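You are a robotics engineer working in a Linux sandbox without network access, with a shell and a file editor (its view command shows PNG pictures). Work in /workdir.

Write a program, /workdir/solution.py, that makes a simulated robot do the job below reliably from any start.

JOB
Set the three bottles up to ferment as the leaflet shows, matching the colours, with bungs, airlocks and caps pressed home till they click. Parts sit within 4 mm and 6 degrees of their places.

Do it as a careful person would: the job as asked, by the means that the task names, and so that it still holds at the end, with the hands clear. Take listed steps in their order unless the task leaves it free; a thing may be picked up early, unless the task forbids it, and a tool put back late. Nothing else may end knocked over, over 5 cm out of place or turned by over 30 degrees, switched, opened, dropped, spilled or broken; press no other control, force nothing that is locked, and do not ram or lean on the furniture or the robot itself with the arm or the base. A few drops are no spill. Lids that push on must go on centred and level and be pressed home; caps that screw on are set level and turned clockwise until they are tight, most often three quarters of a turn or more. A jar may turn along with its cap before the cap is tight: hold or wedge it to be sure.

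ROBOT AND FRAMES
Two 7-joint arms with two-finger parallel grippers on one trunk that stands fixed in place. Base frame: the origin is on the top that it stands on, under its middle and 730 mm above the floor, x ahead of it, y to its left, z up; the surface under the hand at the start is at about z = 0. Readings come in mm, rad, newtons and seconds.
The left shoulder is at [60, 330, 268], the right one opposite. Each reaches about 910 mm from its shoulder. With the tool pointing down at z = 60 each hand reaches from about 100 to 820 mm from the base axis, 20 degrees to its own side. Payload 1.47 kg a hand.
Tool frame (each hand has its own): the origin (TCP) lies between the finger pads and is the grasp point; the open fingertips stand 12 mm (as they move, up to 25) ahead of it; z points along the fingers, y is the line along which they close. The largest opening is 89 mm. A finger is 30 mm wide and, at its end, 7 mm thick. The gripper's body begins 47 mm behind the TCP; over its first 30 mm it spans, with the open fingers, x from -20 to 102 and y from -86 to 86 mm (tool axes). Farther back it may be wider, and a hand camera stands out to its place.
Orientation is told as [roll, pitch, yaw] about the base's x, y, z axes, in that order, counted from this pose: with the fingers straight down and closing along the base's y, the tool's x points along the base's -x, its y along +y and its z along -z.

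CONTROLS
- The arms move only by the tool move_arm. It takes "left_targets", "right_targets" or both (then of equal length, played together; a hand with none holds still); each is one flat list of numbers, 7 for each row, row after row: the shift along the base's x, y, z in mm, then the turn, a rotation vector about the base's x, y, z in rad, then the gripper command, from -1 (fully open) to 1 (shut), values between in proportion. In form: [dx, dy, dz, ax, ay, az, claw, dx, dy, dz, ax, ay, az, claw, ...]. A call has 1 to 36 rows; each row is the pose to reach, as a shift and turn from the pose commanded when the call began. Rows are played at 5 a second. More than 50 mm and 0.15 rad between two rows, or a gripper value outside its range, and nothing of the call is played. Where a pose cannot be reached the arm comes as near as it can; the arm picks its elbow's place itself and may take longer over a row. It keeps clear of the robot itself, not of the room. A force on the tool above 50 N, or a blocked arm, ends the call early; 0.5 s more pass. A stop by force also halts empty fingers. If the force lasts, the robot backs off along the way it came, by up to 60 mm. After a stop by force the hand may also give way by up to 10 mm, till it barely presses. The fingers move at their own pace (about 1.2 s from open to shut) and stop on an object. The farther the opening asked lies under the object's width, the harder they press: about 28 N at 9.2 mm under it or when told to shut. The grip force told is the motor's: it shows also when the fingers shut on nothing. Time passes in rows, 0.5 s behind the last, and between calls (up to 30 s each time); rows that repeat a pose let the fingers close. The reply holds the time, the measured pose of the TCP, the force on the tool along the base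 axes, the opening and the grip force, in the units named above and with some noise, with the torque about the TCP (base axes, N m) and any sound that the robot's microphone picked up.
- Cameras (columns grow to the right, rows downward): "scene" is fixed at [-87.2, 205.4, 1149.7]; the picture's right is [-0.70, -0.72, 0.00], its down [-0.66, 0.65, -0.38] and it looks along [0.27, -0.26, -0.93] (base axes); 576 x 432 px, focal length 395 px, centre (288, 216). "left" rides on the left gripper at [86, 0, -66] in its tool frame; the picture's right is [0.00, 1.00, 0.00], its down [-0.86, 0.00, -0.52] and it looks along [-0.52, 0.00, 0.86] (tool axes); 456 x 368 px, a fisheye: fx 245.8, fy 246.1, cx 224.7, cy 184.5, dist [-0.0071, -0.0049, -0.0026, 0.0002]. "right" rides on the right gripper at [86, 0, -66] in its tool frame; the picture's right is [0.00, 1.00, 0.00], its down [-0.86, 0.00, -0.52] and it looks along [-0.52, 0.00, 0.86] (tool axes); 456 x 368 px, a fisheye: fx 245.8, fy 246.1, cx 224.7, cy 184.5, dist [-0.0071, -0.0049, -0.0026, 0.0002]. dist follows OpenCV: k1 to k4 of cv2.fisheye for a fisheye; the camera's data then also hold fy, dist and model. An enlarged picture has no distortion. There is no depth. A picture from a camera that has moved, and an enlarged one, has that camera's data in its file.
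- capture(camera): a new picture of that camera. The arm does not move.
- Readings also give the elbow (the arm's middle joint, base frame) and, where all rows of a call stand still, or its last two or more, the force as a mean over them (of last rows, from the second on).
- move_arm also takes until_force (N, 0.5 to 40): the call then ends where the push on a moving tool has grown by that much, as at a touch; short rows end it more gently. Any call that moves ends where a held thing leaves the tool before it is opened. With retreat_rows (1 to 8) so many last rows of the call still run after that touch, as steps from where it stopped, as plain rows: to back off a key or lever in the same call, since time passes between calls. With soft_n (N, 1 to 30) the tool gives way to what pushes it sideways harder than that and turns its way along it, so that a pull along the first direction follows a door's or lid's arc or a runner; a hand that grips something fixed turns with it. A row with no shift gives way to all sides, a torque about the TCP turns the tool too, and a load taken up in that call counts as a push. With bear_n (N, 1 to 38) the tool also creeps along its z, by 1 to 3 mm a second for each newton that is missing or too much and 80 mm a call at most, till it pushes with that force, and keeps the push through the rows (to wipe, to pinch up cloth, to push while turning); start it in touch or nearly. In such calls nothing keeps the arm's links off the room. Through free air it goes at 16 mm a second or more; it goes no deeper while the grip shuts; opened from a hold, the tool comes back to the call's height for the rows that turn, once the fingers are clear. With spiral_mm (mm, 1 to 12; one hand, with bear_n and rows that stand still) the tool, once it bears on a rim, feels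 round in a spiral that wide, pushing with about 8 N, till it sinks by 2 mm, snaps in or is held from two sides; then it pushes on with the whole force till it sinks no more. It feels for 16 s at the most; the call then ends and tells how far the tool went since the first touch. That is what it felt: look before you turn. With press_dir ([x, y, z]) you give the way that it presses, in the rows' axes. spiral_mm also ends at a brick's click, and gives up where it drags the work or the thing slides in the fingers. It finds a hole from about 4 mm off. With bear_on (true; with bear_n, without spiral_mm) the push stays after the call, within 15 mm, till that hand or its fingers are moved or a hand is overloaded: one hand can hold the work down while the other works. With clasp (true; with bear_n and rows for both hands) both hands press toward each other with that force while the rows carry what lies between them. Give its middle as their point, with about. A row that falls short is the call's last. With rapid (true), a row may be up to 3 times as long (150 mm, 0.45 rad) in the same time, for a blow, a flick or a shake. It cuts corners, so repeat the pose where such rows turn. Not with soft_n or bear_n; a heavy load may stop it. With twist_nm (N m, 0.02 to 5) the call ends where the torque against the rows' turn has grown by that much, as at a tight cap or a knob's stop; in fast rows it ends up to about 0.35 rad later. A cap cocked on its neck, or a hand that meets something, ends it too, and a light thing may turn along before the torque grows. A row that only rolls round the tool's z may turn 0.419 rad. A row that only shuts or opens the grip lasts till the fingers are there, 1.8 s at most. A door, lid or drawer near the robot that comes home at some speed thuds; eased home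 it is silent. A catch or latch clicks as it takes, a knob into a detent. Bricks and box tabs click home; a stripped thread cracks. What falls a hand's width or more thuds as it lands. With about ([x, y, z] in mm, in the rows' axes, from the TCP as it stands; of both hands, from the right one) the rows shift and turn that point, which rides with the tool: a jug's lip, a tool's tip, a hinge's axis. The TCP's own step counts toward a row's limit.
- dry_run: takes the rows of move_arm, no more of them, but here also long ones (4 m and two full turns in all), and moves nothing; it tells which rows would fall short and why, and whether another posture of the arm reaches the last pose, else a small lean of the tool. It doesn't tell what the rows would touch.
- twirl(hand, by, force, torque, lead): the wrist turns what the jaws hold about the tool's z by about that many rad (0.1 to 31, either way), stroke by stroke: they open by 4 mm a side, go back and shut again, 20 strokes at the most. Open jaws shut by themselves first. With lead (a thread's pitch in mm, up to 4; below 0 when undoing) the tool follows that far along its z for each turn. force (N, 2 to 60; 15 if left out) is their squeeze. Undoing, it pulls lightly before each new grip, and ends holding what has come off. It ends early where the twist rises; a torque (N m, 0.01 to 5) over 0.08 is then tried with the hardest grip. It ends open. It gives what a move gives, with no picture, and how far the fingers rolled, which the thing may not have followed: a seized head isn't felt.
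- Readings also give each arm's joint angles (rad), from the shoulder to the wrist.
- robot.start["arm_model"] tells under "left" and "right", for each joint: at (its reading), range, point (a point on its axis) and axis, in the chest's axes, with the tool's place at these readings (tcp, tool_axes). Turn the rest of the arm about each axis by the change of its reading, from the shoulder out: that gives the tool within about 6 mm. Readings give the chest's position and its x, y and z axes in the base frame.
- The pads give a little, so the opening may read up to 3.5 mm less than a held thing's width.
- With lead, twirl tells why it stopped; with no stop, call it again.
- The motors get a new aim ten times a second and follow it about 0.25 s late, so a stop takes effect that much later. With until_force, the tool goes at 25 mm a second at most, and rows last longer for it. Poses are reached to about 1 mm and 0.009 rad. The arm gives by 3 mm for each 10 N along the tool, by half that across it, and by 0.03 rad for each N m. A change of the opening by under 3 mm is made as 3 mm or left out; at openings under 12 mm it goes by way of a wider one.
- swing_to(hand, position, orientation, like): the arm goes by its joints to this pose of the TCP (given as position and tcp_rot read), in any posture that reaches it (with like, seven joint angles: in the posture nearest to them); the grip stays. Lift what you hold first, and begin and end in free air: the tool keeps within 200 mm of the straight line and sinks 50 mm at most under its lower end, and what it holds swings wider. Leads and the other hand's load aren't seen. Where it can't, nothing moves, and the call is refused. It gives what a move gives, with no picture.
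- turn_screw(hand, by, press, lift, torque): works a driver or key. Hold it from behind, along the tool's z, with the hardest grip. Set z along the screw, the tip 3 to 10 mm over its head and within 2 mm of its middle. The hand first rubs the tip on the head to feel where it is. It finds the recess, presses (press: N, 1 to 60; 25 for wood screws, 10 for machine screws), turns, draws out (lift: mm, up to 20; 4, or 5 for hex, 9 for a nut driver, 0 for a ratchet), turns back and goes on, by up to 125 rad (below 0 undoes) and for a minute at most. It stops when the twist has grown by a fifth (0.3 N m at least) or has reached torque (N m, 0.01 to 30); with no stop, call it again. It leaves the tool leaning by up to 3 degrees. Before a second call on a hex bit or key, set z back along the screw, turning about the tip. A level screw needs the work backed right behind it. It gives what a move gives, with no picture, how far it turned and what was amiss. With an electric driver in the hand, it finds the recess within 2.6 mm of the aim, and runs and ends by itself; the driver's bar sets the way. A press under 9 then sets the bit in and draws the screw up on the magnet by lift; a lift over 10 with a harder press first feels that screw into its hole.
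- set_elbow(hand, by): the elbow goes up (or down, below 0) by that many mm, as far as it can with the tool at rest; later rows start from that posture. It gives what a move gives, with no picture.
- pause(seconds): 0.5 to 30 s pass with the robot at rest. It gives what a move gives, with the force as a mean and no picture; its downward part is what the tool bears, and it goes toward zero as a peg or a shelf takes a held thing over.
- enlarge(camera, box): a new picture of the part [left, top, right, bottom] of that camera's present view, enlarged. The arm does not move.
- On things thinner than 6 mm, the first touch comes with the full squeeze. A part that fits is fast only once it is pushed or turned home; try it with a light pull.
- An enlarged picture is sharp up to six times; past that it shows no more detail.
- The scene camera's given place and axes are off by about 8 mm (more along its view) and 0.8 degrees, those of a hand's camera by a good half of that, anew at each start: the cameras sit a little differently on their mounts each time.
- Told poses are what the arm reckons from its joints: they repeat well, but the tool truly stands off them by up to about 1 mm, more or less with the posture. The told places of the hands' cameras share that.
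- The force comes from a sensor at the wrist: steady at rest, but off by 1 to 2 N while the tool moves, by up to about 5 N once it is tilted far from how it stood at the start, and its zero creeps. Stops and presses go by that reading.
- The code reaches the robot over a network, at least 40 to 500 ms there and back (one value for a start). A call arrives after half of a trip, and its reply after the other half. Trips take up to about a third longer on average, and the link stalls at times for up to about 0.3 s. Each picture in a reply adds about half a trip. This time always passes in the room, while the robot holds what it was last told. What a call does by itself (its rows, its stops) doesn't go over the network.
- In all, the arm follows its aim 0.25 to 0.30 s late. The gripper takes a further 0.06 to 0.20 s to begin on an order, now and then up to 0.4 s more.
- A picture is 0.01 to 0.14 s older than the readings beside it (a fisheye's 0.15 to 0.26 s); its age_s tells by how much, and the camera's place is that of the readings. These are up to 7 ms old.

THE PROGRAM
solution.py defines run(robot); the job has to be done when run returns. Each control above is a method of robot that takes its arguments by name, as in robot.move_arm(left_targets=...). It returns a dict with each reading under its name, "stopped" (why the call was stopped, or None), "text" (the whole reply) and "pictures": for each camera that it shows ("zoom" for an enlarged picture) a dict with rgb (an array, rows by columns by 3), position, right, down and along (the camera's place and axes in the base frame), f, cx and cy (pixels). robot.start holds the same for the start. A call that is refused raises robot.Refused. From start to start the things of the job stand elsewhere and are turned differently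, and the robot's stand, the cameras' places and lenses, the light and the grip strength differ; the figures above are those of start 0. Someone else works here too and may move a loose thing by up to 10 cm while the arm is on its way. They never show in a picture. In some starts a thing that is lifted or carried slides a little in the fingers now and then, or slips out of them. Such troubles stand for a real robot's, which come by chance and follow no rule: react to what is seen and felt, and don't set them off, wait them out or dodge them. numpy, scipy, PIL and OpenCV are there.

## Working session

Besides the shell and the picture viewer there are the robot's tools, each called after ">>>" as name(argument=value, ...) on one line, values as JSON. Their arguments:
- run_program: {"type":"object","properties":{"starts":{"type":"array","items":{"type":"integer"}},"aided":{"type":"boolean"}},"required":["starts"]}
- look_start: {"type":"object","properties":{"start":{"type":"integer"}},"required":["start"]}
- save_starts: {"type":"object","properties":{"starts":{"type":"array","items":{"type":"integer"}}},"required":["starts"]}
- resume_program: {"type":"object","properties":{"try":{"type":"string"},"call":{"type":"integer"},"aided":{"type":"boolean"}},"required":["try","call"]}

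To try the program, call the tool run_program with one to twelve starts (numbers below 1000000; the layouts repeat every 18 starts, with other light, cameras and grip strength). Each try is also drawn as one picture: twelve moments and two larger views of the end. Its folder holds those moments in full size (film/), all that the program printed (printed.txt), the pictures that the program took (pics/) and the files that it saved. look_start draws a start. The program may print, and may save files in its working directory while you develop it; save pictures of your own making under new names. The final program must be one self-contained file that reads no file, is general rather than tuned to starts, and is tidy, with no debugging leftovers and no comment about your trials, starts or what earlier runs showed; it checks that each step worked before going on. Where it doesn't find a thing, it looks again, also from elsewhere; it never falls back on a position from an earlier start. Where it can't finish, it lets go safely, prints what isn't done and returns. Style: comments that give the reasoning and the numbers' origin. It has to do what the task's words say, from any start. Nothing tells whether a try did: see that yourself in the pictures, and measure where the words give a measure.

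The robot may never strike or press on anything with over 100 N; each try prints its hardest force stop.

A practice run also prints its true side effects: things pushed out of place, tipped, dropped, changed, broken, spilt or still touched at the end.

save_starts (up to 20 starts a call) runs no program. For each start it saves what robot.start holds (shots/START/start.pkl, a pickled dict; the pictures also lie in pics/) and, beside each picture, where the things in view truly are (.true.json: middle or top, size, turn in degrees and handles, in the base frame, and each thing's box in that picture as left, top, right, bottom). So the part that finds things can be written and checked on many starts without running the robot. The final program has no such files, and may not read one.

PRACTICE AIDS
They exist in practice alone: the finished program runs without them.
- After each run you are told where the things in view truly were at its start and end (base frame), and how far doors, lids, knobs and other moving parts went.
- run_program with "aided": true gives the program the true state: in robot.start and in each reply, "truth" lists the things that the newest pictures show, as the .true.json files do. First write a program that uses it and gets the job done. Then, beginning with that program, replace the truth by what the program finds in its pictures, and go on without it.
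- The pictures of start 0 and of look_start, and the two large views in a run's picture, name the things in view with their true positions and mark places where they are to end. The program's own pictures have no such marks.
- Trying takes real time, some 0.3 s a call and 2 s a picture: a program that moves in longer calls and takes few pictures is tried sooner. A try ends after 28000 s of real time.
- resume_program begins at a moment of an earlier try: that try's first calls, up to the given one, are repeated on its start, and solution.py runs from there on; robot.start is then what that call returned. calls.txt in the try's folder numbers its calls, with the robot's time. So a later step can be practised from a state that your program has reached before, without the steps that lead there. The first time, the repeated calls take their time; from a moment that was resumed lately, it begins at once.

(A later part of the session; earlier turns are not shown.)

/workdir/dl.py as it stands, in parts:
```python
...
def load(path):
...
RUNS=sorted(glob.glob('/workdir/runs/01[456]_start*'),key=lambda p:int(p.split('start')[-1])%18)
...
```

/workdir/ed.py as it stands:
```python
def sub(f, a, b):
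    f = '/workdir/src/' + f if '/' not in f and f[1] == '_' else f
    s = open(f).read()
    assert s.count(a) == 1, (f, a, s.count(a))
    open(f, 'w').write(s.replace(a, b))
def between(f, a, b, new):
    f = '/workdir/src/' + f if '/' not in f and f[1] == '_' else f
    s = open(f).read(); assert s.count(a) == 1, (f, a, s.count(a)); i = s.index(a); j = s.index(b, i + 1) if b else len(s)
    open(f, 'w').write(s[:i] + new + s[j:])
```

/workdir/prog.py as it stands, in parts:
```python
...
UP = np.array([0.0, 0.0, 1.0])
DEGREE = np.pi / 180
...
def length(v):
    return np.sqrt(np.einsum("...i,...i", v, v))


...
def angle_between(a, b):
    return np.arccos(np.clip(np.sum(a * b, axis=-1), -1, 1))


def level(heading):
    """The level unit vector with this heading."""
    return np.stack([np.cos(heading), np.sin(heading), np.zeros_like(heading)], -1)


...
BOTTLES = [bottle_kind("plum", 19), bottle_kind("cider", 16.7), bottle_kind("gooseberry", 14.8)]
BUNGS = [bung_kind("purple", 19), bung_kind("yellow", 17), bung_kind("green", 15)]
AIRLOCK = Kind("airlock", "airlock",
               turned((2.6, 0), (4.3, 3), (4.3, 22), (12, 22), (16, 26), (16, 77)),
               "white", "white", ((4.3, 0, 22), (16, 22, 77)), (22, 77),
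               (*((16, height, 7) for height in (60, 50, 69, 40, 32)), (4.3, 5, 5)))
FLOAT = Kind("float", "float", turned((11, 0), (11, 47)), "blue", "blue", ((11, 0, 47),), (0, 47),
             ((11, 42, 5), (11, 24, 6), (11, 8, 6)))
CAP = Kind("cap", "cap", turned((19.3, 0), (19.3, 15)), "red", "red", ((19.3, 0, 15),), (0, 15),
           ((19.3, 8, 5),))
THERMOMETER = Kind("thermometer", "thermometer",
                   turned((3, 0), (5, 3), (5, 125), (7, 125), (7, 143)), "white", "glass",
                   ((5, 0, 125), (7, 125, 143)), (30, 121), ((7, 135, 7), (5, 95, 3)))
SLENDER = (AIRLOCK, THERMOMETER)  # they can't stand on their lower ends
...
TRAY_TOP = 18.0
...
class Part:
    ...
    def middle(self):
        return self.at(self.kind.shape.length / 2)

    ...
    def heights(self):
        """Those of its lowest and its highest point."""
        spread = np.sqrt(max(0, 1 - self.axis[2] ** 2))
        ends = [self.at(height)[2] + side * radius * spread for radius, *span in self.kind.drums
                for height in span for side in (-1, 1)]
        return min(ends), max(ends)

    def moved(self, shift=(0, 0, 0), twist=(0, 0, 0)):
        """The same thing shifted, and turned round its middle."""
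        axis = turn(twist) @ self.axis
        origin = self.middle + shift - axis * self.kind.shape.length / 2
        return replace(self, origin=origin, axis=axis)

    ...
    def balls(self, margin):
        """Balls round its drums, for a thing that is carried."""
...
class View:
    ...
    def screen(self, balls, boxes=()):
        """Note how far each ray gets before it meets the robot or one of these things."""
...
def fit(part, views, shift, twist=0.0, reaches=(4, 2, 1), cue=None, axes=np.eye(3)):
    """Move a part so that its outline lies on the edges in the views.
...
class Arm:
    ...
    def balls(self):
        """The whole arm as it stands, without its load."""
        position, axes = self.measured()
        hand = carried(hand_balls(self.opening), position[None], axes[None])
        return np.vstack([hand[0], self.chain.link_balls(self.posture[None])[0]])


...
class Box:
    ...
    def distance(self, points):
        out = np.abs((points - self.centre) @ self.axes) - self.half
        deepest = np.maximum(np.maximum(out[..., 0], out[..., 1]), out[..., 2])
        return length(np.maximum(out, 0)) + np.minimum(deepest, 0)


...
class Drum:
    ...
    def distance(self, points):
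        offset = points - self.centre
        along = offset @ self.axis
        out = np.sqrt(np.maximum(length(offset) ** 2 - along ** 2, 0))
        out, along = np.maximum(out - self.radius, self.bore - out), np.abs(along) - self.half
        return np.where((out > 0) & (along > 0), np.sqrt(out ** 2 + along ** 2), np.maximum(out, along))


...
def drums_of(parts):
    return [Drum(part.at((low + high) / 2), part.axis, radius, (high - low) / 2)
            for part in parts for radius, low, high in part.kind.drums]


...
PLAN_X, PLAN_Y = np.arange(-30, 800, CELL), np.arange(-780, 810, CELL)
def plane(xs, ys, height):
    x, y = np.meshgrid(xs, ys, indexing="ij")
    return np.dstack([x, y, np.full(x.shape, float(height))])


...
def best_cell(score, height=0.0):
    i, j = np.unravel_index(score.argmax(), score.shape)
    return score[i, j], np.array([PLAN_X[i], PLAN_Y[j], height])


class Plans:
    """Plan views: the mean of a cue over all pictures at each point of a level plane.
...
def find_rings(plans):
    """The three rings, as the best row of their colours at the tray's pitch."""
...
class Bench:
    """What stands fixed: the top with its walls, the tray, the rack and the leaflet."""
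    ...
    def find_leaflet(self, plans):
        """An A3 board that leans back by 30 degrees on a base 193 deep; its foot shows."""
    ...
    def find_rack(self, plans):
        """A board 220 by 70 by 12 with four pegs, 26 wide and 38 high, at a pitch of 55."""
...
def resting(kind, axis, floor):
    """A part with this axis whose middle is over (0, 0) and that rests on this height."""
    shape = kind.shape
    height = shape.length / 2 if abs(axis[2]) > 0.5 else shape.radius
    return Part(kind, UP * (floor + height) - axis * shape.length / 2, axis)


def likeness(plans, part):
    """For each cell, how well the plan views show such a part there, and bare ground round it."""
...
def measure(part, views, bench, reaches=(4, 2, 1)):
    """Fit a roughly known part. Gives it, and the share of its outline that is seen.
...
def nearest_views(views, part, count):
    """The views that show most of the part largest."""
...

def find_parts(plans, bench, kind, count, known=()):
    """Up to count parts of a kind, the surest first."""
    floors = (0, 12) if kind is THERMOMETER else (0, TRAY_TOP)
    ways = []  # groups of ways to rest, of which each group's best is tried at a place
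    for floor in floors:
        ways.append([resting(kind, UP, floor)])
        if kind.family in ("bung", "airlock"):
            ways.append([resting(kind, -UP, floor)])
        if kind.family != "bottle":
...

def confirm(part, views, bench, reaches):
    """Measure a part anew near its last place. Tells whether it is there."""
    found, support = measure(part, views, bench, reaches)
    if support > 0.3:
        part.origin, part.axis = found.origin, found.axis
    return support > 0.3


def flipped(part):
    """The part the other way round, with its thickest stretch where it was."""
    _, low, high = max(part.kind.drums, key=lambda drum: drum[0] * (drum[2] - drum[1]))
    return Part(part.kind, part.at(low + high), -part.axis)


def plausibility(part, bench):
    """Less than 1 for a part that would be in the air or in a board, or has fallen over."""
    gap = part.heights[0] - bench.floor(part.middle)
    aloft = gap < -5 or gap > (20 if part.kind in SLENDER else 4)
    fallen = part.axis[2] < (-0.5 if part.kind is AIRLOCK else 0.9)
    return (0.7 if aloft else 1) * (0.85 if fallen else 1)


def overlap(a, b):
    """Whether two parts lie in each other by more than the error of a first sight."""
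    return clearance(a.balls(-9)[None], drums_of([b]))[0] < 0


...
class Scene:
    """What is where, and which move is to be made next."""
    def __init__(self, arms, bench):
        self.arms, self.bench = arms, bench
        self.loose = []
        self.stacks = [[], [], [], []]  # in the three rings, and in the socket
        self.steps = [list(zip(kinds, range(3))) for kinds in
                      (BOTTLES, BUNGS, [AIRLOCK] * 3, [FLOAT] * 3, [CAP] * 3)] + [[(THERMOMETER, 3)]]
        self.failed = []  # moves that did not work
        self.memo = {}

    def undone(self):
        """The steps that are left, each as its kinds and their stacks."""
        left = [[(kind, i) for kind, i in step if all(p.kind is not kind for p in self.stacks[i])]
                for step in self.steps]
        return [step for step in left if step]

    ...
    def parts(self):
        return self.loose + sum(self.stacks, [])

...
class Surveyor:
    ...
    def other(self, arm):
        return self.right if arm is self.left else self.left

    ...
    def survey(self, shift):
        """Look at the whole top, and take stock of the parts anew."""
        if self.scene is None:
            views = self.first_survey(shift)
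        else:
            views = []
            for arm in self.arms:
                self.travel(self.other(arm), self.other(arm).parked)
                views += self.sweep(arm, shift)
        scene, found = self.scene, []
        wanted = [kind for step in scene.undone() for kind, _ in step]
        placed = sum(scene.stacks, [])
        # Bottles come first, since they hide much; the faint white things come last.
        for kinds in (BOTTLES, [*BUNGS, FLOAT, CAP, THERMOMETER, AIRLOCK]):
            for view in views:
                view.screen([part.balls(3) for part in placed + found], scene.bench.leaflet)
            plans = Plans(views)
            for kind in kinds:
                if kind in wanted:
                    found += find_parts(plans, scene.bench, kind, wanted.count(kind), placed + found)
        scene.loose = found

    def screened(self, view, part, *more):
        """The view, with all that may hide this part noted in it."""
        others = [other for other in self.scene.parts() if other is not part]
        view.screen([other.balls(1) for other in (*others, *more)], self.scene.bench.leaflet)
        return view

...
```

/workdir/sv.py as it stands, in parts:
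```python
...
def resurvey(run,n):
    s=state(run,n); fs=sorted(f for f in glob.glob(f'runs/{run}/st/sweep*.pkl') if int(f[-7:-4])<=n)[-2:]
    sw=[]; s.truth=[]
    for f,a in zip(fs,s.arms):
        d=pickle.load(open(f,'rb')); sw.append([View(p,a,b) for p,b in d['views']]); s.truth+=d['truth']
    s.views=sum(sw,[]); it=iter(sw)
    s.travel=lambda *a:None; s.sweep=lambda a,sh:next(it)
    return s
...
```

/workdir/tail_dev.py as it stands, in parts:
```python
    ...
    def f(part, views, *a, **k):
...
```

```bash
cd /workdir && python3 - <<'EOF'
from ed import *
between('h_look.py', '        scene, found = self.scene, []', '    def screened(', '''        self.take_stock(views)

    def take_stock(self, views):
        """Find the parts that are still wanted."""
        scene, found = self.scene, []
        wanted = [kind for step in scene.undone() for kind, _ in step]
        placed = sum(scene.stacks, [])
        # Bottles come first, since they hide much; the rings have the colours of the wines.
        for kinds, alike in ((BOTTLES, scene.bench.rings),
                             ([*BUNGS, FLOAT, CAP, THERMOMETER, AIRLOCK], [])):
            for view in views:
                view.screen([part.balls(3) for part in placed + found + alike], scene.bench.leaflet)
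            plans = Plans(views)
            for kind in kinds:
                if kind in wanted:
                    found += find_parts(plans, scene.bench, kind, wanted.count(kind),
                                        placed + found, scene.missed)
        scene.loose = found

''')
between('f_find.py', 'def find_parts(', 'def confirm(', '''def resting_ways(kind):
    """Groups of ways in which a part may rest; of each group the likeliest is tried at a place."""
    for floor in (0, 12) if kind is THERMOMETER else (0, TRAY_TOP):
        yield [resting(kind, UP, floor)]
        if kind.family in ("bung", "airlock"):
            yield [resting(kind, -UP, floor)]
        if kind.family != "bottle":
            headings = np.arange(0, 360, 10 if kind in SLENDER else 45) * DEGREE
            yield [resting(kind, axis, floor) for axis in level(headings)]


def find_parts(plans, bench, kind, count, known, missed):
    """Up to count parts of a kind, the surest first.

    The colour tells where to try, and the outline what is there. Less trust goes to a find
    like one that was missed before, when it was looked for from near.
    """
    groups = []
    for group in resting_ways(kind):
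        scores = np.array([likeness(plans, part) for part in group])
        groups.append((group, scores.max(0), scores.argmax(0)))
    points = plane(PLAN_X, PLAN_Y, 0)
    free, found = bench.free(points), []
    for _ in range(count + 5):
        score, place = best_cell(np.max([scores for _, scores, _ in groups], 0) * free)
        if score < 0.15 or sum(trust > 0.55 for trust, _ in found) >= count:
            break
        near, trials = free & (length(points - place) < 20), []
        for group, scores, which in groups:
            own_score, own_place = best_cell(scores * near)
            if own_score > 0.6 * score:
                part = group[which.flat[(scores * near).argmax()]].moved(own_place)
                trials += [part, flipped(part)] if len(group) > 1 else [part]
        fits = [measure(part, nearest_views(plans.views, part, 5), bench) for part in trials]
        trust, part = max(((support * plausibility(part, bench, missed), part)
                           for part, support in fits), key=lambda f: f[0])
        REPORT(kind, score, trust, part)
        if not any(overlap(part, other) for other in [*known, *(part for _, part in found)]):
            found.append((trust, part))
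            flat = part.moved(-UP * part.middle[2])
            free &= np.min([drum.distance(points) for drum in drums_of([flat])], 0) > 6
        free &= length(points - place) > 12
    found.sort(key=lambda f: -f[0])
    return [part for trust, part in found[:count] if trust > 0.3]


def REPORT(*a): pass


''')
between('f_find.py', 'def plausibility(', 'def overlap(', '''def plausibility(part, bench, missed):
    """Less than 1 for a part that would be in the air or in a board, or has fallen over."""
    gap = part.heights[0] - bench.floor(part.middle)
    aloft = gap < -5 or gap > (20 if part.kind in SLENDER else 4)
    fallen = part.axis[2] < (-0.5 if part.kind is AIRLOCK else 0.9)
    misses = sum(other.kind is part.kind and length(other.middle - part.middle) < 12
                 and other.axis @ part.axis > 0.8 for other in missed)
    return (0.7 if aloft else 1) * (0.85 if fallen else 1) * 0.75 ** misses


''')
sub('g_plan.py', '''        self.failed = []  # moves that did not work
''', '''        self.failed = []  # moves that did not work
        self.missed = []  # parts that were not where they had been seen
''')
EOF
python3 build.py; cat > t2.py <<'EOF'
from dl import *
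import prog, sv, gc
NAME=sv.NAME
def first(i):
    j=load(RUNS[i])
    for v in j.views:
        if v.robot_balls is None: print('no balls')
        v.screen([])
    P=Plans(j.views); rings=[fit(r,nearest_views(j.views,r,8),(5,5,0))[0] for r in find_rings(P)]
    B=Bench(rings,[a.chain.foot for a in j.arms]); sc=B.find_leaflet(P),B.find_rack(P); j.scene=Scene(j.arms,B)
    return j
def check(j,label):
    rep=[]; prog.REPORT=lambda *a:rep.append(a); t=time.time()
    j.take_stock(j.views); out=[]
    for kind,score,trust,p in rep:
        T=[x for x in j.truth if x['name']==NAME.get(p.kind.name,p.kind.name)] or [dict(centre=[0,0,999],tilt=0)]; x=min(T,key=lambda x:np.linalg.norm(p.middle-x['centre'])); e=p.middle-x['centre']
        tl=np.degrees(angle_between(p.axis,UP)); good=np.linalg.norm(e)<4.5 and abs(tl-x['tilt'])<6; taken=any(p is q for q in j.scene.loose)
        if good and taken: out.append(f"{kind.name[:3]} {score:.2f}/{trust:.2f}") if trust<0.6 else 0
        elif taken: out.append(f"[WRONG {kind.name} {score:.2f}/{trust:.2f} {e.round()} at {p.middle.round()} tilt {tl:.0f}/{x['tilt']}]")
        elif good and not any(overlap(p,q) for q in j.scene.loose): out.append(f"[LOST {kind.name} {score:.2f}/{trust:.2f}]")
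        elif trust>0.2 and not any(overlap(p,q) for q in j.scene.parts()): out.append(f"(ghost {kind.name[:3]} {score:.2f}/{trust:.2f})")
    print(label,f"{len(j.scene.loose)}/{len(sum(j.scene.undone(),[]))}",'%.0fs'%(time.time()-t),*out,flush=True)
if __name__=='__main__':
  for a in sys.argv[1:]:
    j=sv.resurvey(a.split(':')[0],int(a.split(':')[1])) if ':' in a else first(int(a))
    check(j,a); del j; gc.collect()
EOF
export OMP_NUM_THREADS=1; RS=$(for r in runs/020_start*; do grep "== survey" $r/log.txt | tail -n +2 | sed "s/^\[\([0-9]*\)\].*/$(basename $r):\1/"; done); echo $RS
(timeout 570 python3 t2.py 0 1 2 3 4 5 6 7 8 9 10 11 12 13 > v/a.txt 2>&1 &  timeout 570 python3 t2.py 14 15 16 17 $RS > v/b.txt 2>&1; wait); cat v/a.txt v/b.txt
```

```text
020_start200:175 020_start200:234 020_start200:673 020_start200:729 020_start200:785 020_start200:843 020_start200:899 020_start205:234 020_start205:293 020_start205:523 020_start205:580 020_start205:636 020_start205:863 020_start215:326 020_start215:530
0 16/16 21s cid 0.62/0.56
1 16/16 23s goo 0.61/0.56
2 16/16 24s cid 0.74/0.33
3 16/16 22s goo 0.59/0.42
4 16/16 22s plu 0.34/0.37
5 16/16 23s goo 0.60/0.57 air 0.89/0.56
6 16/16 23s air 0.86/0.54 (ghost air 0.57/0.28) (ghost air 0.57/0.30)
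7 15/16 24s cid 0.60/0.37
8 16/16 22s plu 0.39/0.50 cid 0.72/0.58
9 16/16 22s plu 0.18/0.42 goo 0.57/0.39
10 16/16 21s
11 16/16 22s cid 0.66/0.37 goo 0.61/0.35 air 0.83/0.57
12 16/16 21s goo 0.60/0.55
13 16/16 22s air 0.84/0.52
14 16/16 22s cid 0.68/0.56 air 0.91/0.57 air 0.88/0.59
15 16/16 23s plu 0.42/0.46
16 16/16 25s plu 0.36/0.32 cid 0.68/0.52 goo 0.65/0.53 air 0.80/0.51 air 0.78/0.52
17 16/16 23s cid 0.65/0.58 goo 0.58/0.42 air 0.91/0.57
020_start200:175 16/16 17s plu 0.26/0.42 [WRONG cider bottle 0.64/0.54 [ 1. -7.  0.] at [190. 357.  75.] tilt 0/0] goo 0.53/0.55 yel 0.88/0.58 [WRONG green bung 0.86/0.60 [-2. -4.  0.] at [219. 214.  15.] tilt 0/0] flo 0.80/0.54 (ghost air 0.78/0.35) air 0.78/0.60
020_start200:234 16/16 18s plu 0.30/0.47 [WRONG cider bottle 0.64/0.51 [ 2. -5.  0.] at [191. 359.  75.] tilt 0/0] (ghost cid 0.16/0.24) goo 0.60/0.46 yel 0.87/0.42 (ghost yel 0.54/0.26) (ghost yel 0.51/0.28) (ghost yel 0.49/0.20) (ghost yel 0.46/0.21) (ghost yel 0.45/0.25) gre 0.84/0.58 air 0.77/0.52
020_start200:673 2/2 7s [WRONG cap 0.80/0.45 [ 7.  7. 11.] at [ 166. -361.   19.] tilt 90/0]
020_start200:729 2/2 5s
020_start200:785 2/2 5s
020_start200:843 2/2 6s [WRONG cap 0.80/0.49 [ 5.  3. 11.] at [ 164. -365.   19.] tilt 90/0]
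020_start200:899 2/2 5s
020_start205:234 13/14 16s cid 0.54/0.47 (ghost cap 0.51/0.28) air 0.87/0.59
020_start205:293 13/14 15s cid 0.62/0.49
020_start205:523 7/8 10s
020_start205:580 7/8 10s (ghost cap 0.31/0.21) (ghost cap 0.26/0.21)
020_start205:636 7/8 11s
020_start205:863 2/2 5s
020_start215:326 10/10 12s cap 0.93/0.57 cap 0.85/0.52 (ghost cap 0.51/0.29) the 0.77/0.54 (ghost the 0.75/0.27) (ghost the 0.72/0.26) (ghost the 0.54/0.28) air 0.89/0.53 air 0.82/0.59 (ghost air 0.55/0.47)
020_start215:530 8/8 10s cap 0.93/0.55 the 0.76/0.56
```

```bash
cd /workdir; ls; wc -l src/*.py; cat build.py; cat tail_dev.py; cat ed.py
```

```text
__pycache__
build.py
cam0.py
col0.py
dl.py
ed.py
exp.py
fit0.py
kin0.py
lib0.py
m1.py
mont.py
mounts.pkl
ovl.py
pics
prog.py
runs
shots
show.sh
shw.py
solution.py
src
src_v1
start0
stl.py
sup.py
sv.py
t1.py
t10.py
t11.py
t12.py
t13.py
t14.py
t15.py
t2.py
t3.py
t4.py
t5.py
t6.py
t7.py
t8.py
t9.py
tail_col.py
tail_dev.py
tail_dry.py
v
    95 src/a_base.py
   191 src/b_things.py
   254 src/c_view.py
   283 src/d_arm.py
   219 src/e_world.py
   279 src/f_find.py
   370 src/g_plan.py
   180 src/h_look.py
   315 src/i_job.py
  2186 total
import sys,glob
s=''.join(open(f).read() for f in sorted(glob.glob('/workdir/src/*.py'))).rstrip()+'\n'
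open('/workdir/prog.py','w').write(s)
if len(sys.argv)>1 and sys.argv[1]!='final': s+='\n\n'+open(sys.argv[1]).read()
if len(sys.argv)>1: open('/workdir/solution.py','w').write(s)
import pickle, time, sys, traceback, os
np.set_printoptions(suppress=True, precision=1, linewidth=200)
_run = run
RESUME = None
def run(robot):
    global fit
    log = open('log.txt', 'w', buffering=1); os.makedirs('ov', exist_ok=True)
    T = dict(n=0, truth=[], t0=time.time(), k=0)
    def L(*a): print(f"[{T['n']}]", *a, file=log)
    call = Link.call
    def c(self, control, **a):
        T['n'] += 1
        try: r = call(self, control, **a)
        except Mishap as e: L('REFUSED', control, e); raise
        if r.get('truth'): T['truth'] = r['truth']
        if control in ('move_arm', 'swing_to'):
            h = a.get('hand') or ('left' if 'left_targets' in a else 'right')
            what = f"swing to {np.array(a['position'])}" if control == 'swing_to' else f"move {np.array(a[h+'_targets'][-7:-4])} rot {np.degrees(np.linalg.norm(a[h+'_targets'][-4:-1])):.1f} uf={a.get('until_force')}"
            L(h[0].upper(), what, f"t={r['t']} at {np.array(r[h+'_position'])} w={r[h+'_width']} g={r[h+'_grasp_force']} F={r[h+'_wrist_force']}", 'STOP ' + str(r['stopped'])[:110] if r['stopped'] else '', 'HEARD ' + str(r['heard']) if r.get('heard') else '')
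        return r
    Link.call = c
    vi = View.__init__
    def v(self, picture, arm, b=None): vi(self, picture, arm, b); self.picture = picture
    View.__init__ = v
    _fit = fit
    def f(part, views, *a, **k):
        out, sup = _fit(part, views, *a, **k)
        who = sys._getframe(1).f_code.co_name
        if who == 'measure': who = sys._getframe(2).f_code.co_name
        if who == 'confirm': who = sys._getframe(3).f_code.co_name
        if who in ('fetch', 'measure_load', 'measure_seat', 'review') or who.startswith('check'):
            tr = ''
            if T['truth']:
                x = min(T['truth'], key=lambda x: np.linalg.norm(out.middle - x['centre'])); tr = f"| vs {x['name']} {out.middle - x['centre']} tilt {x['tilt']}"
            L('  FIT', who, part.kind.name, f"sup {sup:.2f} d={out.middle - part.middle} dang={np.degrees(angle_between(out.axis, part.axis)):.1f} o={out.origin} tilt={np.degrees(angle_between(out.axis, UP)):.1f}", tr)
            if who != 'review' or sup < 0.45:
                w = views[-1]; T['k'] += 1; im = w.rgb[..., ::-1].copy()
                A = axes_round(out.axis); P, _ = out.kind.shape.outline((w.eye - out.origin) @ A, 1.5); P = out.origin + P @ A.T; U = w.project(P)
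                for u, s in zip(U, w.shows(P, U)): cv2.circle(im, (int(u[0] + .5), int(u[1] + .5)), 0, (255, 255, 0) if s else (0, 0, 255), -1)
                name = f"ov/{T['n']:03d}_{who[-6:]}_{part.kind.family}"
                if os.path.exists(name + '.jpg'): name += '_b'
                cv2.imwrite(name + '.jpg', im)
                pickle.dump(dict(views=[(x.picture, x.depth, x.arm.mount, x.arm.grey) for x in views], part=(part.kind.name, part.origin, part.axis), out=(out.origin, out.axis), a=a, k=k, truth=T['truth']), open(name + '.pkl', 'wb'))
        return out, sup
    fit = f
    def wrap_method(cls, name, show):
        m = getattr(cls, name)
        def g(self, *a, **k):
            t = time.time()
            try: r = m(self, *a, **k)
            except Mishap as e: L('MISHAP in', name, e); raise
            L('==', name, f'{time.time() - t:.0f}s', show(self, a, r)); return r
        setattr(cls, name, g)
    def say(s, a, r):
        m, i = r; t = [np.degrees(heading_and_tilt(st.pose_at(p)[1])).round() for p, st in ((m.part, m.pick), (m.target, m.place))]
        return f"{m.arm.name} {m.part.kind.name} {m.part.middle} -> {i} {m.target.middle} cost {m.cost:.1f} head/tilt {t} contact {m.pick.hold.contact} hc {m.pick.hold.cost}"
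    wrap_method(Scene, 'next_move', say)
    wrap_method(Job, 'survey', lambda s, a, r: ' '.join(f"{p.kind.name}{p.middle}/{np.degrees(angle_between(p.axis, UP)):.0f}" for p in s.scene.loose) + f" mounts {[x.mount * [1, 1, 1, 57.3, 57.3, 57.3] for x in s.arms]}")
    for n in ('fetch', 'insert', 'press', 'set_down', 'check_placed'): wrap_method(Job, n, lambda s, a, r: r)
    ww = Journey.winding_way
    def w2(s, *a):
        t = time.time(); r = ww(s, *a); L('WINDING', f'{time.time() - t:.0f}s', None if r is None else len(r)); return r
    Journey.winding_way = w2
    sw = Job.sweep
    def sweep(s, arm, shift=0):
        views = sw(s, arm, shift)
        if s.scene: pickle.dump(dict(views=[(x.picture, x.robot_balls) for x in views], mount=arm.mount, grey=arm.grey, truth=T['truth']), open(f"st/sweep{T['n']:03d}.pkl", 'wb'))
        return views
    Job.sweep = sweep
    step = Job.step
    def dump(p): return (p.kind.name, p.origin, p.axis, p.vetted, p.detours, p.pressed)
    KINDS = {k.name: k for k in BOTTLES + BUNGS + RINGS + [AIRLOCK, FLOAT, CAP, THERMOMETER, SOCKET]}
    def undump(t): return Part(KINDS[t[0]], *t[1:])
    def saving_step(s):
        b = s.scene.bench; os.makedirs('st', exist_ok=True)
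        pickle.dump(dict(start={k: v for k, v in s.link.robot.start.items()} if T['n'] < 0 else None, loose=[dump(p) for p in s.scene.loose], stacks=[[dump(p) for p in st] for st in s.scene.stacks], rings=[dump(p) for p in b.rings], socket=dump(b.socket),
                         boxes=[(x.centre, x.half, x.axes) for x in [b.rack] + b.leaflet], pegs=b.pegs,
                         arms=[dict(position=a.position, axes=a.axes, asked_opening=a.asked_opening, mount=a.mount, grey=a.grey, way_out=a.way_out) for a in s.arms], readings={k: v for k, v in s.link.readings.items() if k not in ('pictures', 'truth')}), open(f"st/{T['n']:03d}.pkl", 'wb'))
        return step(s)
    Job.step = saving_step
    if RESUME:
        D = pickle.load(open(f'/workdir/runs/{RESUME[0]}/st/{RESUME[1]:03d}.pkl', 'rb')); S = pickle.load(open(f'/workdir/runs/{RESUME[0]}/st/start.pkl', 'rb')); T['n'] = RESUME[1]
        class Rb:
            start = S
            def __getattr__(self, k): return getattr(robot0, k)
        robot0, robot = robot, Rb()
        def resumed(s, shift):
            Job.survey = survey; Job.recover = recover; s.link.readings.update(D['readings'])
            for a, d in zip(s.arms, D['arms']): a.__dict__.update(d)
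            b = Bench([undump(t) for t in D['rings']], [a.chain.foot for a in s.arms]); b.socket = undump(D['socket']); b.pegs = D['pegs']; b.rack, *b.leaflet = [Box(*x) for x in D['boxes']]
            s.scene = Scene(s.arms, b); s.scene.loose = [undump(t) for t in D['loose']]; s.scene.stacks = [[undump(t) for t in st] for st in D['stacks']]
        survey, recover = Job.survey, Job.recover; Job.survey = resumed; Job.recover = lambda s: None
    else: S = dict(robot.start)
    os.makedirs('st', exist_ok=True); pickle.dump(S, open('st/start.pkl', 'wb'))
    try: _run(robot)
    except Exception: traceback.print_exc(file=log); raise
    finally: import resource; L('END real', round(time.time() - T['t0']), 'MB', resource.getrusage(0).ru_maxrss // 1024)
def sub(f, a, b):
    f = '/workdir/src/' + f if '/' not in f and f[1] == '_' else f
    s = open(f).read()
    assert s.count(a) == 1, (f, a, s.count(a))
    open(f, 'w').write(s.replace(a, b))
def between(f, a, b, new):
    f = '/workdir/src/' + f if '/' not in f and f[1] == '_' else f
    s = open(f).read(); assert s.count(a) == 1, (f, a, s.count(a)); i = s.index(a); j = s.index(b, i + 1) if b else len(s)
    open(f, 'w').write(s[:i] + new + s[j:])
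```

```bash
cd /workdir; cat src/a_base.py src/b_things.py
```

```text
"""Set three bottles up to ferment, in the leaflet's order.

The hand cameras survey the top and are calibrated on the tray's rings. Every part is a
solid of revolution, so it is found by its colour in several views and then measured by
fitting its outline. Each part is picked with a grasp that a clearance model allows,
measured again in the fingers together with its seat, lowered till it touches, and, if it
is a push fit, pressed with the fingertips till it clicks.

Lengths are in mm, forces in N, angles in rad unless degrees are named. Sizes of things
were measured in enlarged pictures; sizes of the hand come from its description and from
pictures that one hand took of the other.
"""
from contextlib import suppress
from dataclasses import dataclass, field, replace
from functools import cached_property, lru_cache
from itertools import permutations, product

import cv2
import numpy as np
from scipy.spatial.transform import Rotation

UP = np.array([0.0, 0.0, 1.0])
DEGREE = np.pi / 180


class Mishap(Exception):
    """A step did not work; the top has to be looked at again before going on."""


# ---------------------------------------------------------------------------- geometry

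def length(v):
    return np.sqrt(np.einsum("...i,...i", v, v))


def unit(v):
    return v / np.maximum(length(v), 1e-9)[..., None]


def wrap(angle):
    return (angle + np.pi) % (2 * np.pi) - np.pi


def turn(vector):
    """The rotation matrix of a rotation vector."""
    return Rotation.from_rotvec(vector).as_matrix()


def turn_between(a, b):
    """The rotation vector that takes the axes a to the axes b."""
    return Rotation.from_matrix(b @ np.swapaxes(a, -1, -2)).as_rotvec()


def angle_between(a, b):
    return np.arccos(np.clip(np.sum(a * b, axis=-1), -1, 1))


def level(heading):
    """The level unit vector with this heading."""
    return np.stack([np.cos(heading), np.sin(heading), np.zeros_like(heading)], -1)


def heading_of(v):
    return np.arctan2(v[..., 1], v[..., 0])


def axes_round(axis):
    """Some right-handed axes, as columns, whose z is the given axis."""
    x = unit(np.cross(axis, UP if abs(axis[2]) < 0.9 else [0.0, 1.0, 0.0]))
    return np.column_stack([x, np.cross(axis, x), axis])


def tool_axes(heading, tilt):
    """Tool axes, as columns, with the fingers closing along a level line.

    The camera sits on the side that heading names. With tilt 0 the fingers point down;
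    above 0 they lean toward that side, which lifts the camera.
    """
    heading, tilt = np.broadcast_arrays(np.asarray(heading, float), np.asarray(tilt, float))
    side, cos, sin = level(heading), np.cos(tilt)[..., None], np.sin(tilt)[..., None]
    x, z = side * cos + UP * sin, side * sin - UP * cos
    return np.stack([x, np.cross(z, x), z], -1)


def heading_and_tilt(axes):
    """The inverse of tool_axes."""
    heading = heading_of(axes[..., 1]) + np.pi / 2
    return wrap(heading), np.arctan2(np.sum(axes[..., 2] * level(heading), -1), -axes[..., 2, 2])


def grid(*values):
    """All combinations of the values, one flat array for each."""
    return [a.ravel() for a in np.meshgrid(*values, indexing="ij")]


# ---------------------------------------------------------------------------- the things

class Shape:
    """A solid of revolution round z, given by its profile of (radius, height) corners."""

    def __init__(self, *corners):
        self.profile = np.array(corners, float)
        self.radius, self.length = self.profile.max(0)
        self.sides = np.roll(self.profile, -1, 0) - self.profile
        self.normals = unit(self.sides[:, ::-1] * [1, -1])
        # A raster of the section, four cells a mm and shrunk by one, tells what is inside.
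        raster = np.zeros((int(self.length * 4) + 17, int(self.radius * 4) + 9), np.uint8)
        cv2.fillPoly(raster, [np.int32((self.profile + [0, 2]) * 64)], 1, shift=4)
        self.raster = cv2.erode(raster, np.ones((3, 3), np.uint8))

    def contains(self, points):
        rows, columns = self.raster.shape
        row = np.clip(np.round((points[..., 2] + 2) * 4), 0, rows - 1)
        column = np.minimum(np.round(np.hypot(points[..., 0], points[..., 1]) * 4), columns - 1)
        return self.raster[row.astype(int), column.astype(int)] > 0

    def outline(self, eye, gap=1.5):
        """Points and normals of the outline that is seen from the eye, in the shape's frame."""
        out, bearing = np.hypot(*eye[:2]), heading_of(eye)
        found = []  # rows of radius, height, angle, radial normal, axial normal
        for i, (corner, side, normal) in enumerate(zip(self.profile, self.sides, self.normals)):
            if corner[0] > 0:  # a corner shows where just one of its two faces is in view
                angle = np.linspace(0, 2 * np.pi, int(6.3 * corner[0] / gap) + 4, endpoint=False)
                sight = np.column_stack([out * np.cos(angle - bearing), 0 * angle + eye[2]])
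                before, after = (sight - corner) @ self.normals[i - 1], (sight - corner) @ normal
                shown = before * after < 0
                mixed = np.outer(abs(after), self.normals[i - 1]) + np.outer(abs(before), normal)
                found.append(np.column_stack([np.tile(corner, (len(angle), 1)), angle,
                                              unit(mixed)])[shown])
            if abs(normal[0]) > 1e-6 and corner[0] + side[0] / 2 > 0:  # a flank turns away
                cos = (corner[0] - normal[1] * (eye[2] - corner[1]) / normal[0]) / (out + 1e-6)
                if abs(cos) < 1:
                    seen_length = np.linalg.norm(side) * out / np.hypot(out, eye[2] - corner[1])
                    count = int(seen_length / gap) + 1
                    share, sign = grid((np.arange(count) + 0.5) / count, [-1, 1])
                    found.append(np.column_stack([corner + np.outer(share, side),
                                                  bearing + sign * np.arccos(cos),
                                                  np.tile(normal, (2 * count, 1))]))
        radius, height, angle, radial, axial = np.vstack(found).T
        points = level(angle) * radius[:, None] + np.outer(height, UP)
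        normals = level(angle) * radial[:, None] + np.outer(axial, UP)
        size = np.hypot(2 * self.radius, self.length)
        rays = points[:, None] + unit(eye - points)[:, None] * np.arange(-size, size, 2)[:, None]
        free = ~self.contains(rays).any(1)
        return points[free], normals[free]


class Panel:
    """A flat rectangle that reaches along z from the middle of its bottom edge."""

    def __init__(self, width, height):
        self.radius, self.length = width / 2, height

    def outline(self, eye, gap):
        x = np.arange(-self.radius, self.radius, 3 * gap)
        z, side = grid(np.arange(0, self.length, 3 * gap), [-1, 1])
        normals = np.vstack([np.outer(0 * x - 1, UP), np.outer(side, [1, 0, 0])])
        return np.column_stack([np.append(x, side * self.radius), np.zeros(len(normals)),
                                np.append(0 * x, z)]), normals


def turned(*corners):
    """A solid shape from its outer corners, bottom first."""
    return Shape((0, corners[0][1]), *corners, (0, corners[-1][1]))


@dataclass(eq=False)
class Kind:
    name: str
    family: str
    shape: Shape
    cue: str           # its colour
    rim: str           # what marks its outline: its colour, "white" or "glass" (any edge)
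    drums: tuple       # (radius, from, to) of cylinders that enclose it
    showy: tuple = ()  # the stretch of its axis that has the colour
    grips: tuple = ()  # (radius, height, how far the fingertips reach past), the best first


def bottle_kind(wine, neck):
    # The glass is frosted, so the wine's colour shows best round its surface.
    shape = turned((31, 0), (31, 95), (26.7, 111), (neck, 128), (neck, 150))
    return Kind(f"{wine} bottle", "bottle", shape, wine, "glass",
                ((31, 0, 113), (26, 113, 125), (neck, 125, 150)), (74, 98), ((neck, 141, 9),))


def bung_kind(colour, head):
    shape = turned((head - 4.5, 0), (head - 3.2, 5), (head - 3.2, 14), (head, 14), (head, 30))
    return Kind(f"{colour} bung", "bung", shape, colour, colour,
                ((head - 3.2, 0, 14), (head, 14, 30)), (0, 30), ((head, 22, 6),))


# The leaflet's colours, from the tray's left end to its right.
COLOURS = ("purple", "yellow", "green")
BOTTLES = [bottle_kind("plum", 19), bottle_kind("cider", 16.7), bottle_kind("gooseberry", 14.8)]
BUNGS = [bung_kind("purple", 19), bung_kind("yellow", 17), bung_kind("green", 15)]
AIRLOCK = Kind("airlock", "airlock",
               turned((2.6, 0), (4.3, 3), (4.3, 22), (12, 22), (16, 26), (16, 77)),
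               "white", "white", ((4.3, 0, 22), (16, 22, 77)), (22, 77),
               (*((16, height, 7) for height in (60, 50, 69, 40, 32)), (4.3, 5, 5)))
FLOAT = Kind("float", "float", turned((11, 0), (11, 47)), "blue", "blue", ((11, 0, 47),), (0, 47),
             ((11, 42, 5), (11, 24, 6), (11, 8, 6)))
CAP = Kind("cap", "cap", turned((19.3, 0), (19.3, 15)), "red", "red", ((19.3, 0, 15),), (0, 15),
           ((19.3, 8, 5),))
THERMOMETER = Kind("thermometer", "thermometer",
                   turned((3, 0), (5, 3), (5, 125), (7, 125), (7, 143)), "white", "glass",
                   ((5, 0, 125), (7, 125, 143)), (30, 121), ((7, 135, 7), (5, 95, 3)))
SLENDER = (AIRLOCK, THERMOMETER)  # they can't stand on their lower ends
RINGS = [Kind(f"{colour} ring", "ring",
              Shape((32.1, 0), (37.9, 0), (37.9, 25), (35.1, 25), (32.1, 22)), colour, colour,
              ((37.9, 0, 25),)) for colour in COLOURS]
# Only the socket's top face shines; its side looks like the wood.
SOCKET = Kind("socket", "socket", Shape((7.4, 0), (10.6, 0), (10.6, 0.2), (7.4, 0.2)),
              "yellow", "glass", ((10.6, -34, 0),))
LEAFLET = Kind("leaflet", "leaflet", Panel(420, 297), "white", "white", ((210, 0, 297),))

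TRAY_TOP = 18.0
RING_PITCH = 105.0
SOCKET_TOP = 52.0


@dataclass
class Seat:
    """Heights of a part's bottom end on its way into its place."""
    entry: float    # where it would stand on the rim, if it missed the hole
    release: float  # where it is let go
    home: float
    tolerance: float  # how far off the middle its chamfers still lead it in
    clicks: bool = False


# A push fit rests 1 to 2 mm over its home. The fingers cannot follow a float into the
# airlock, so it sinks the last 15 mm by itself.
SEATS = {"bottle": Seat(43, 18, 18, 3), "bung": Seat(168, 155, 154, 1.5, True),
         "airlock": Seat(184, 163, 162, 2.5, True), "float": Seat(239, 204, 189, 2),
         "cap": Seat(239, 232, 230, 1, True), "thermometer": Seat(SOCKET_TOP, 18, 18, 2)}


@dataclass(eq=False)
class Part:
    """A thing of some kind: the middle of its bottom end, and its axis toward the top end."""
    kind: Kind
    origin: np.ndarray
    axis: np.ndarray = field(default_factory=UP.copy)
    vetted: bool = False  # it is known not to be in the way of the steps before its own
    detours: int = 0      # how often it has been moved aside
    pressed: bool = False  # it has clicked
    presses: int = 0

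    def at(self, height):
        return self.origin + self.axis * height

    @property
    def middle(self):
        return self.at(self.kind.shape.length / 2)

    @property
    def heights(self):
        """Those of its lowest and its highest point."""
        spread = np.sqrt(max(0, 1 - self.axis[2] ** 2))
        ends = [self.at(height)[2] + side * radius * spread for radius, *span in self.kind.drums
                for height in span for side in (-1, 1)]
        return min(ends), max(ends)

    def moved(self, shift=(0, 0, 0), twist=(0, 0, 0)):
        """The same thing shifted, and turned round its middle."""
        axis = turn(twist) @ self.axis
        origin = self.middle + shift - axis * self.kind.shape.length / 2
        return replace(self, origin=origin, axis=axis)

    def into(self, position, axes):
        """The same thing as told in a tool's frame."""
        return replace(self, origin=(self.origin - position) @ axes, axis=self.axis @ axes)

    def out_of(self, position, axes):
        """The inverse of into."""
        return replace(self, origin=position + axes @ self.origin, axis=axes @ self.axis)

    def balls(self, margin):
        """Balls round its drums, for a thing that is carried."""
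        out = []
        for radius, low, high in self.kind.drums:
            inset = min(radius * 0.6, (high - low) / 2)
            out += balls_on_line(self.at(low + inset), self.at(high - inset), radius, margin)
        return np.array(out)
```

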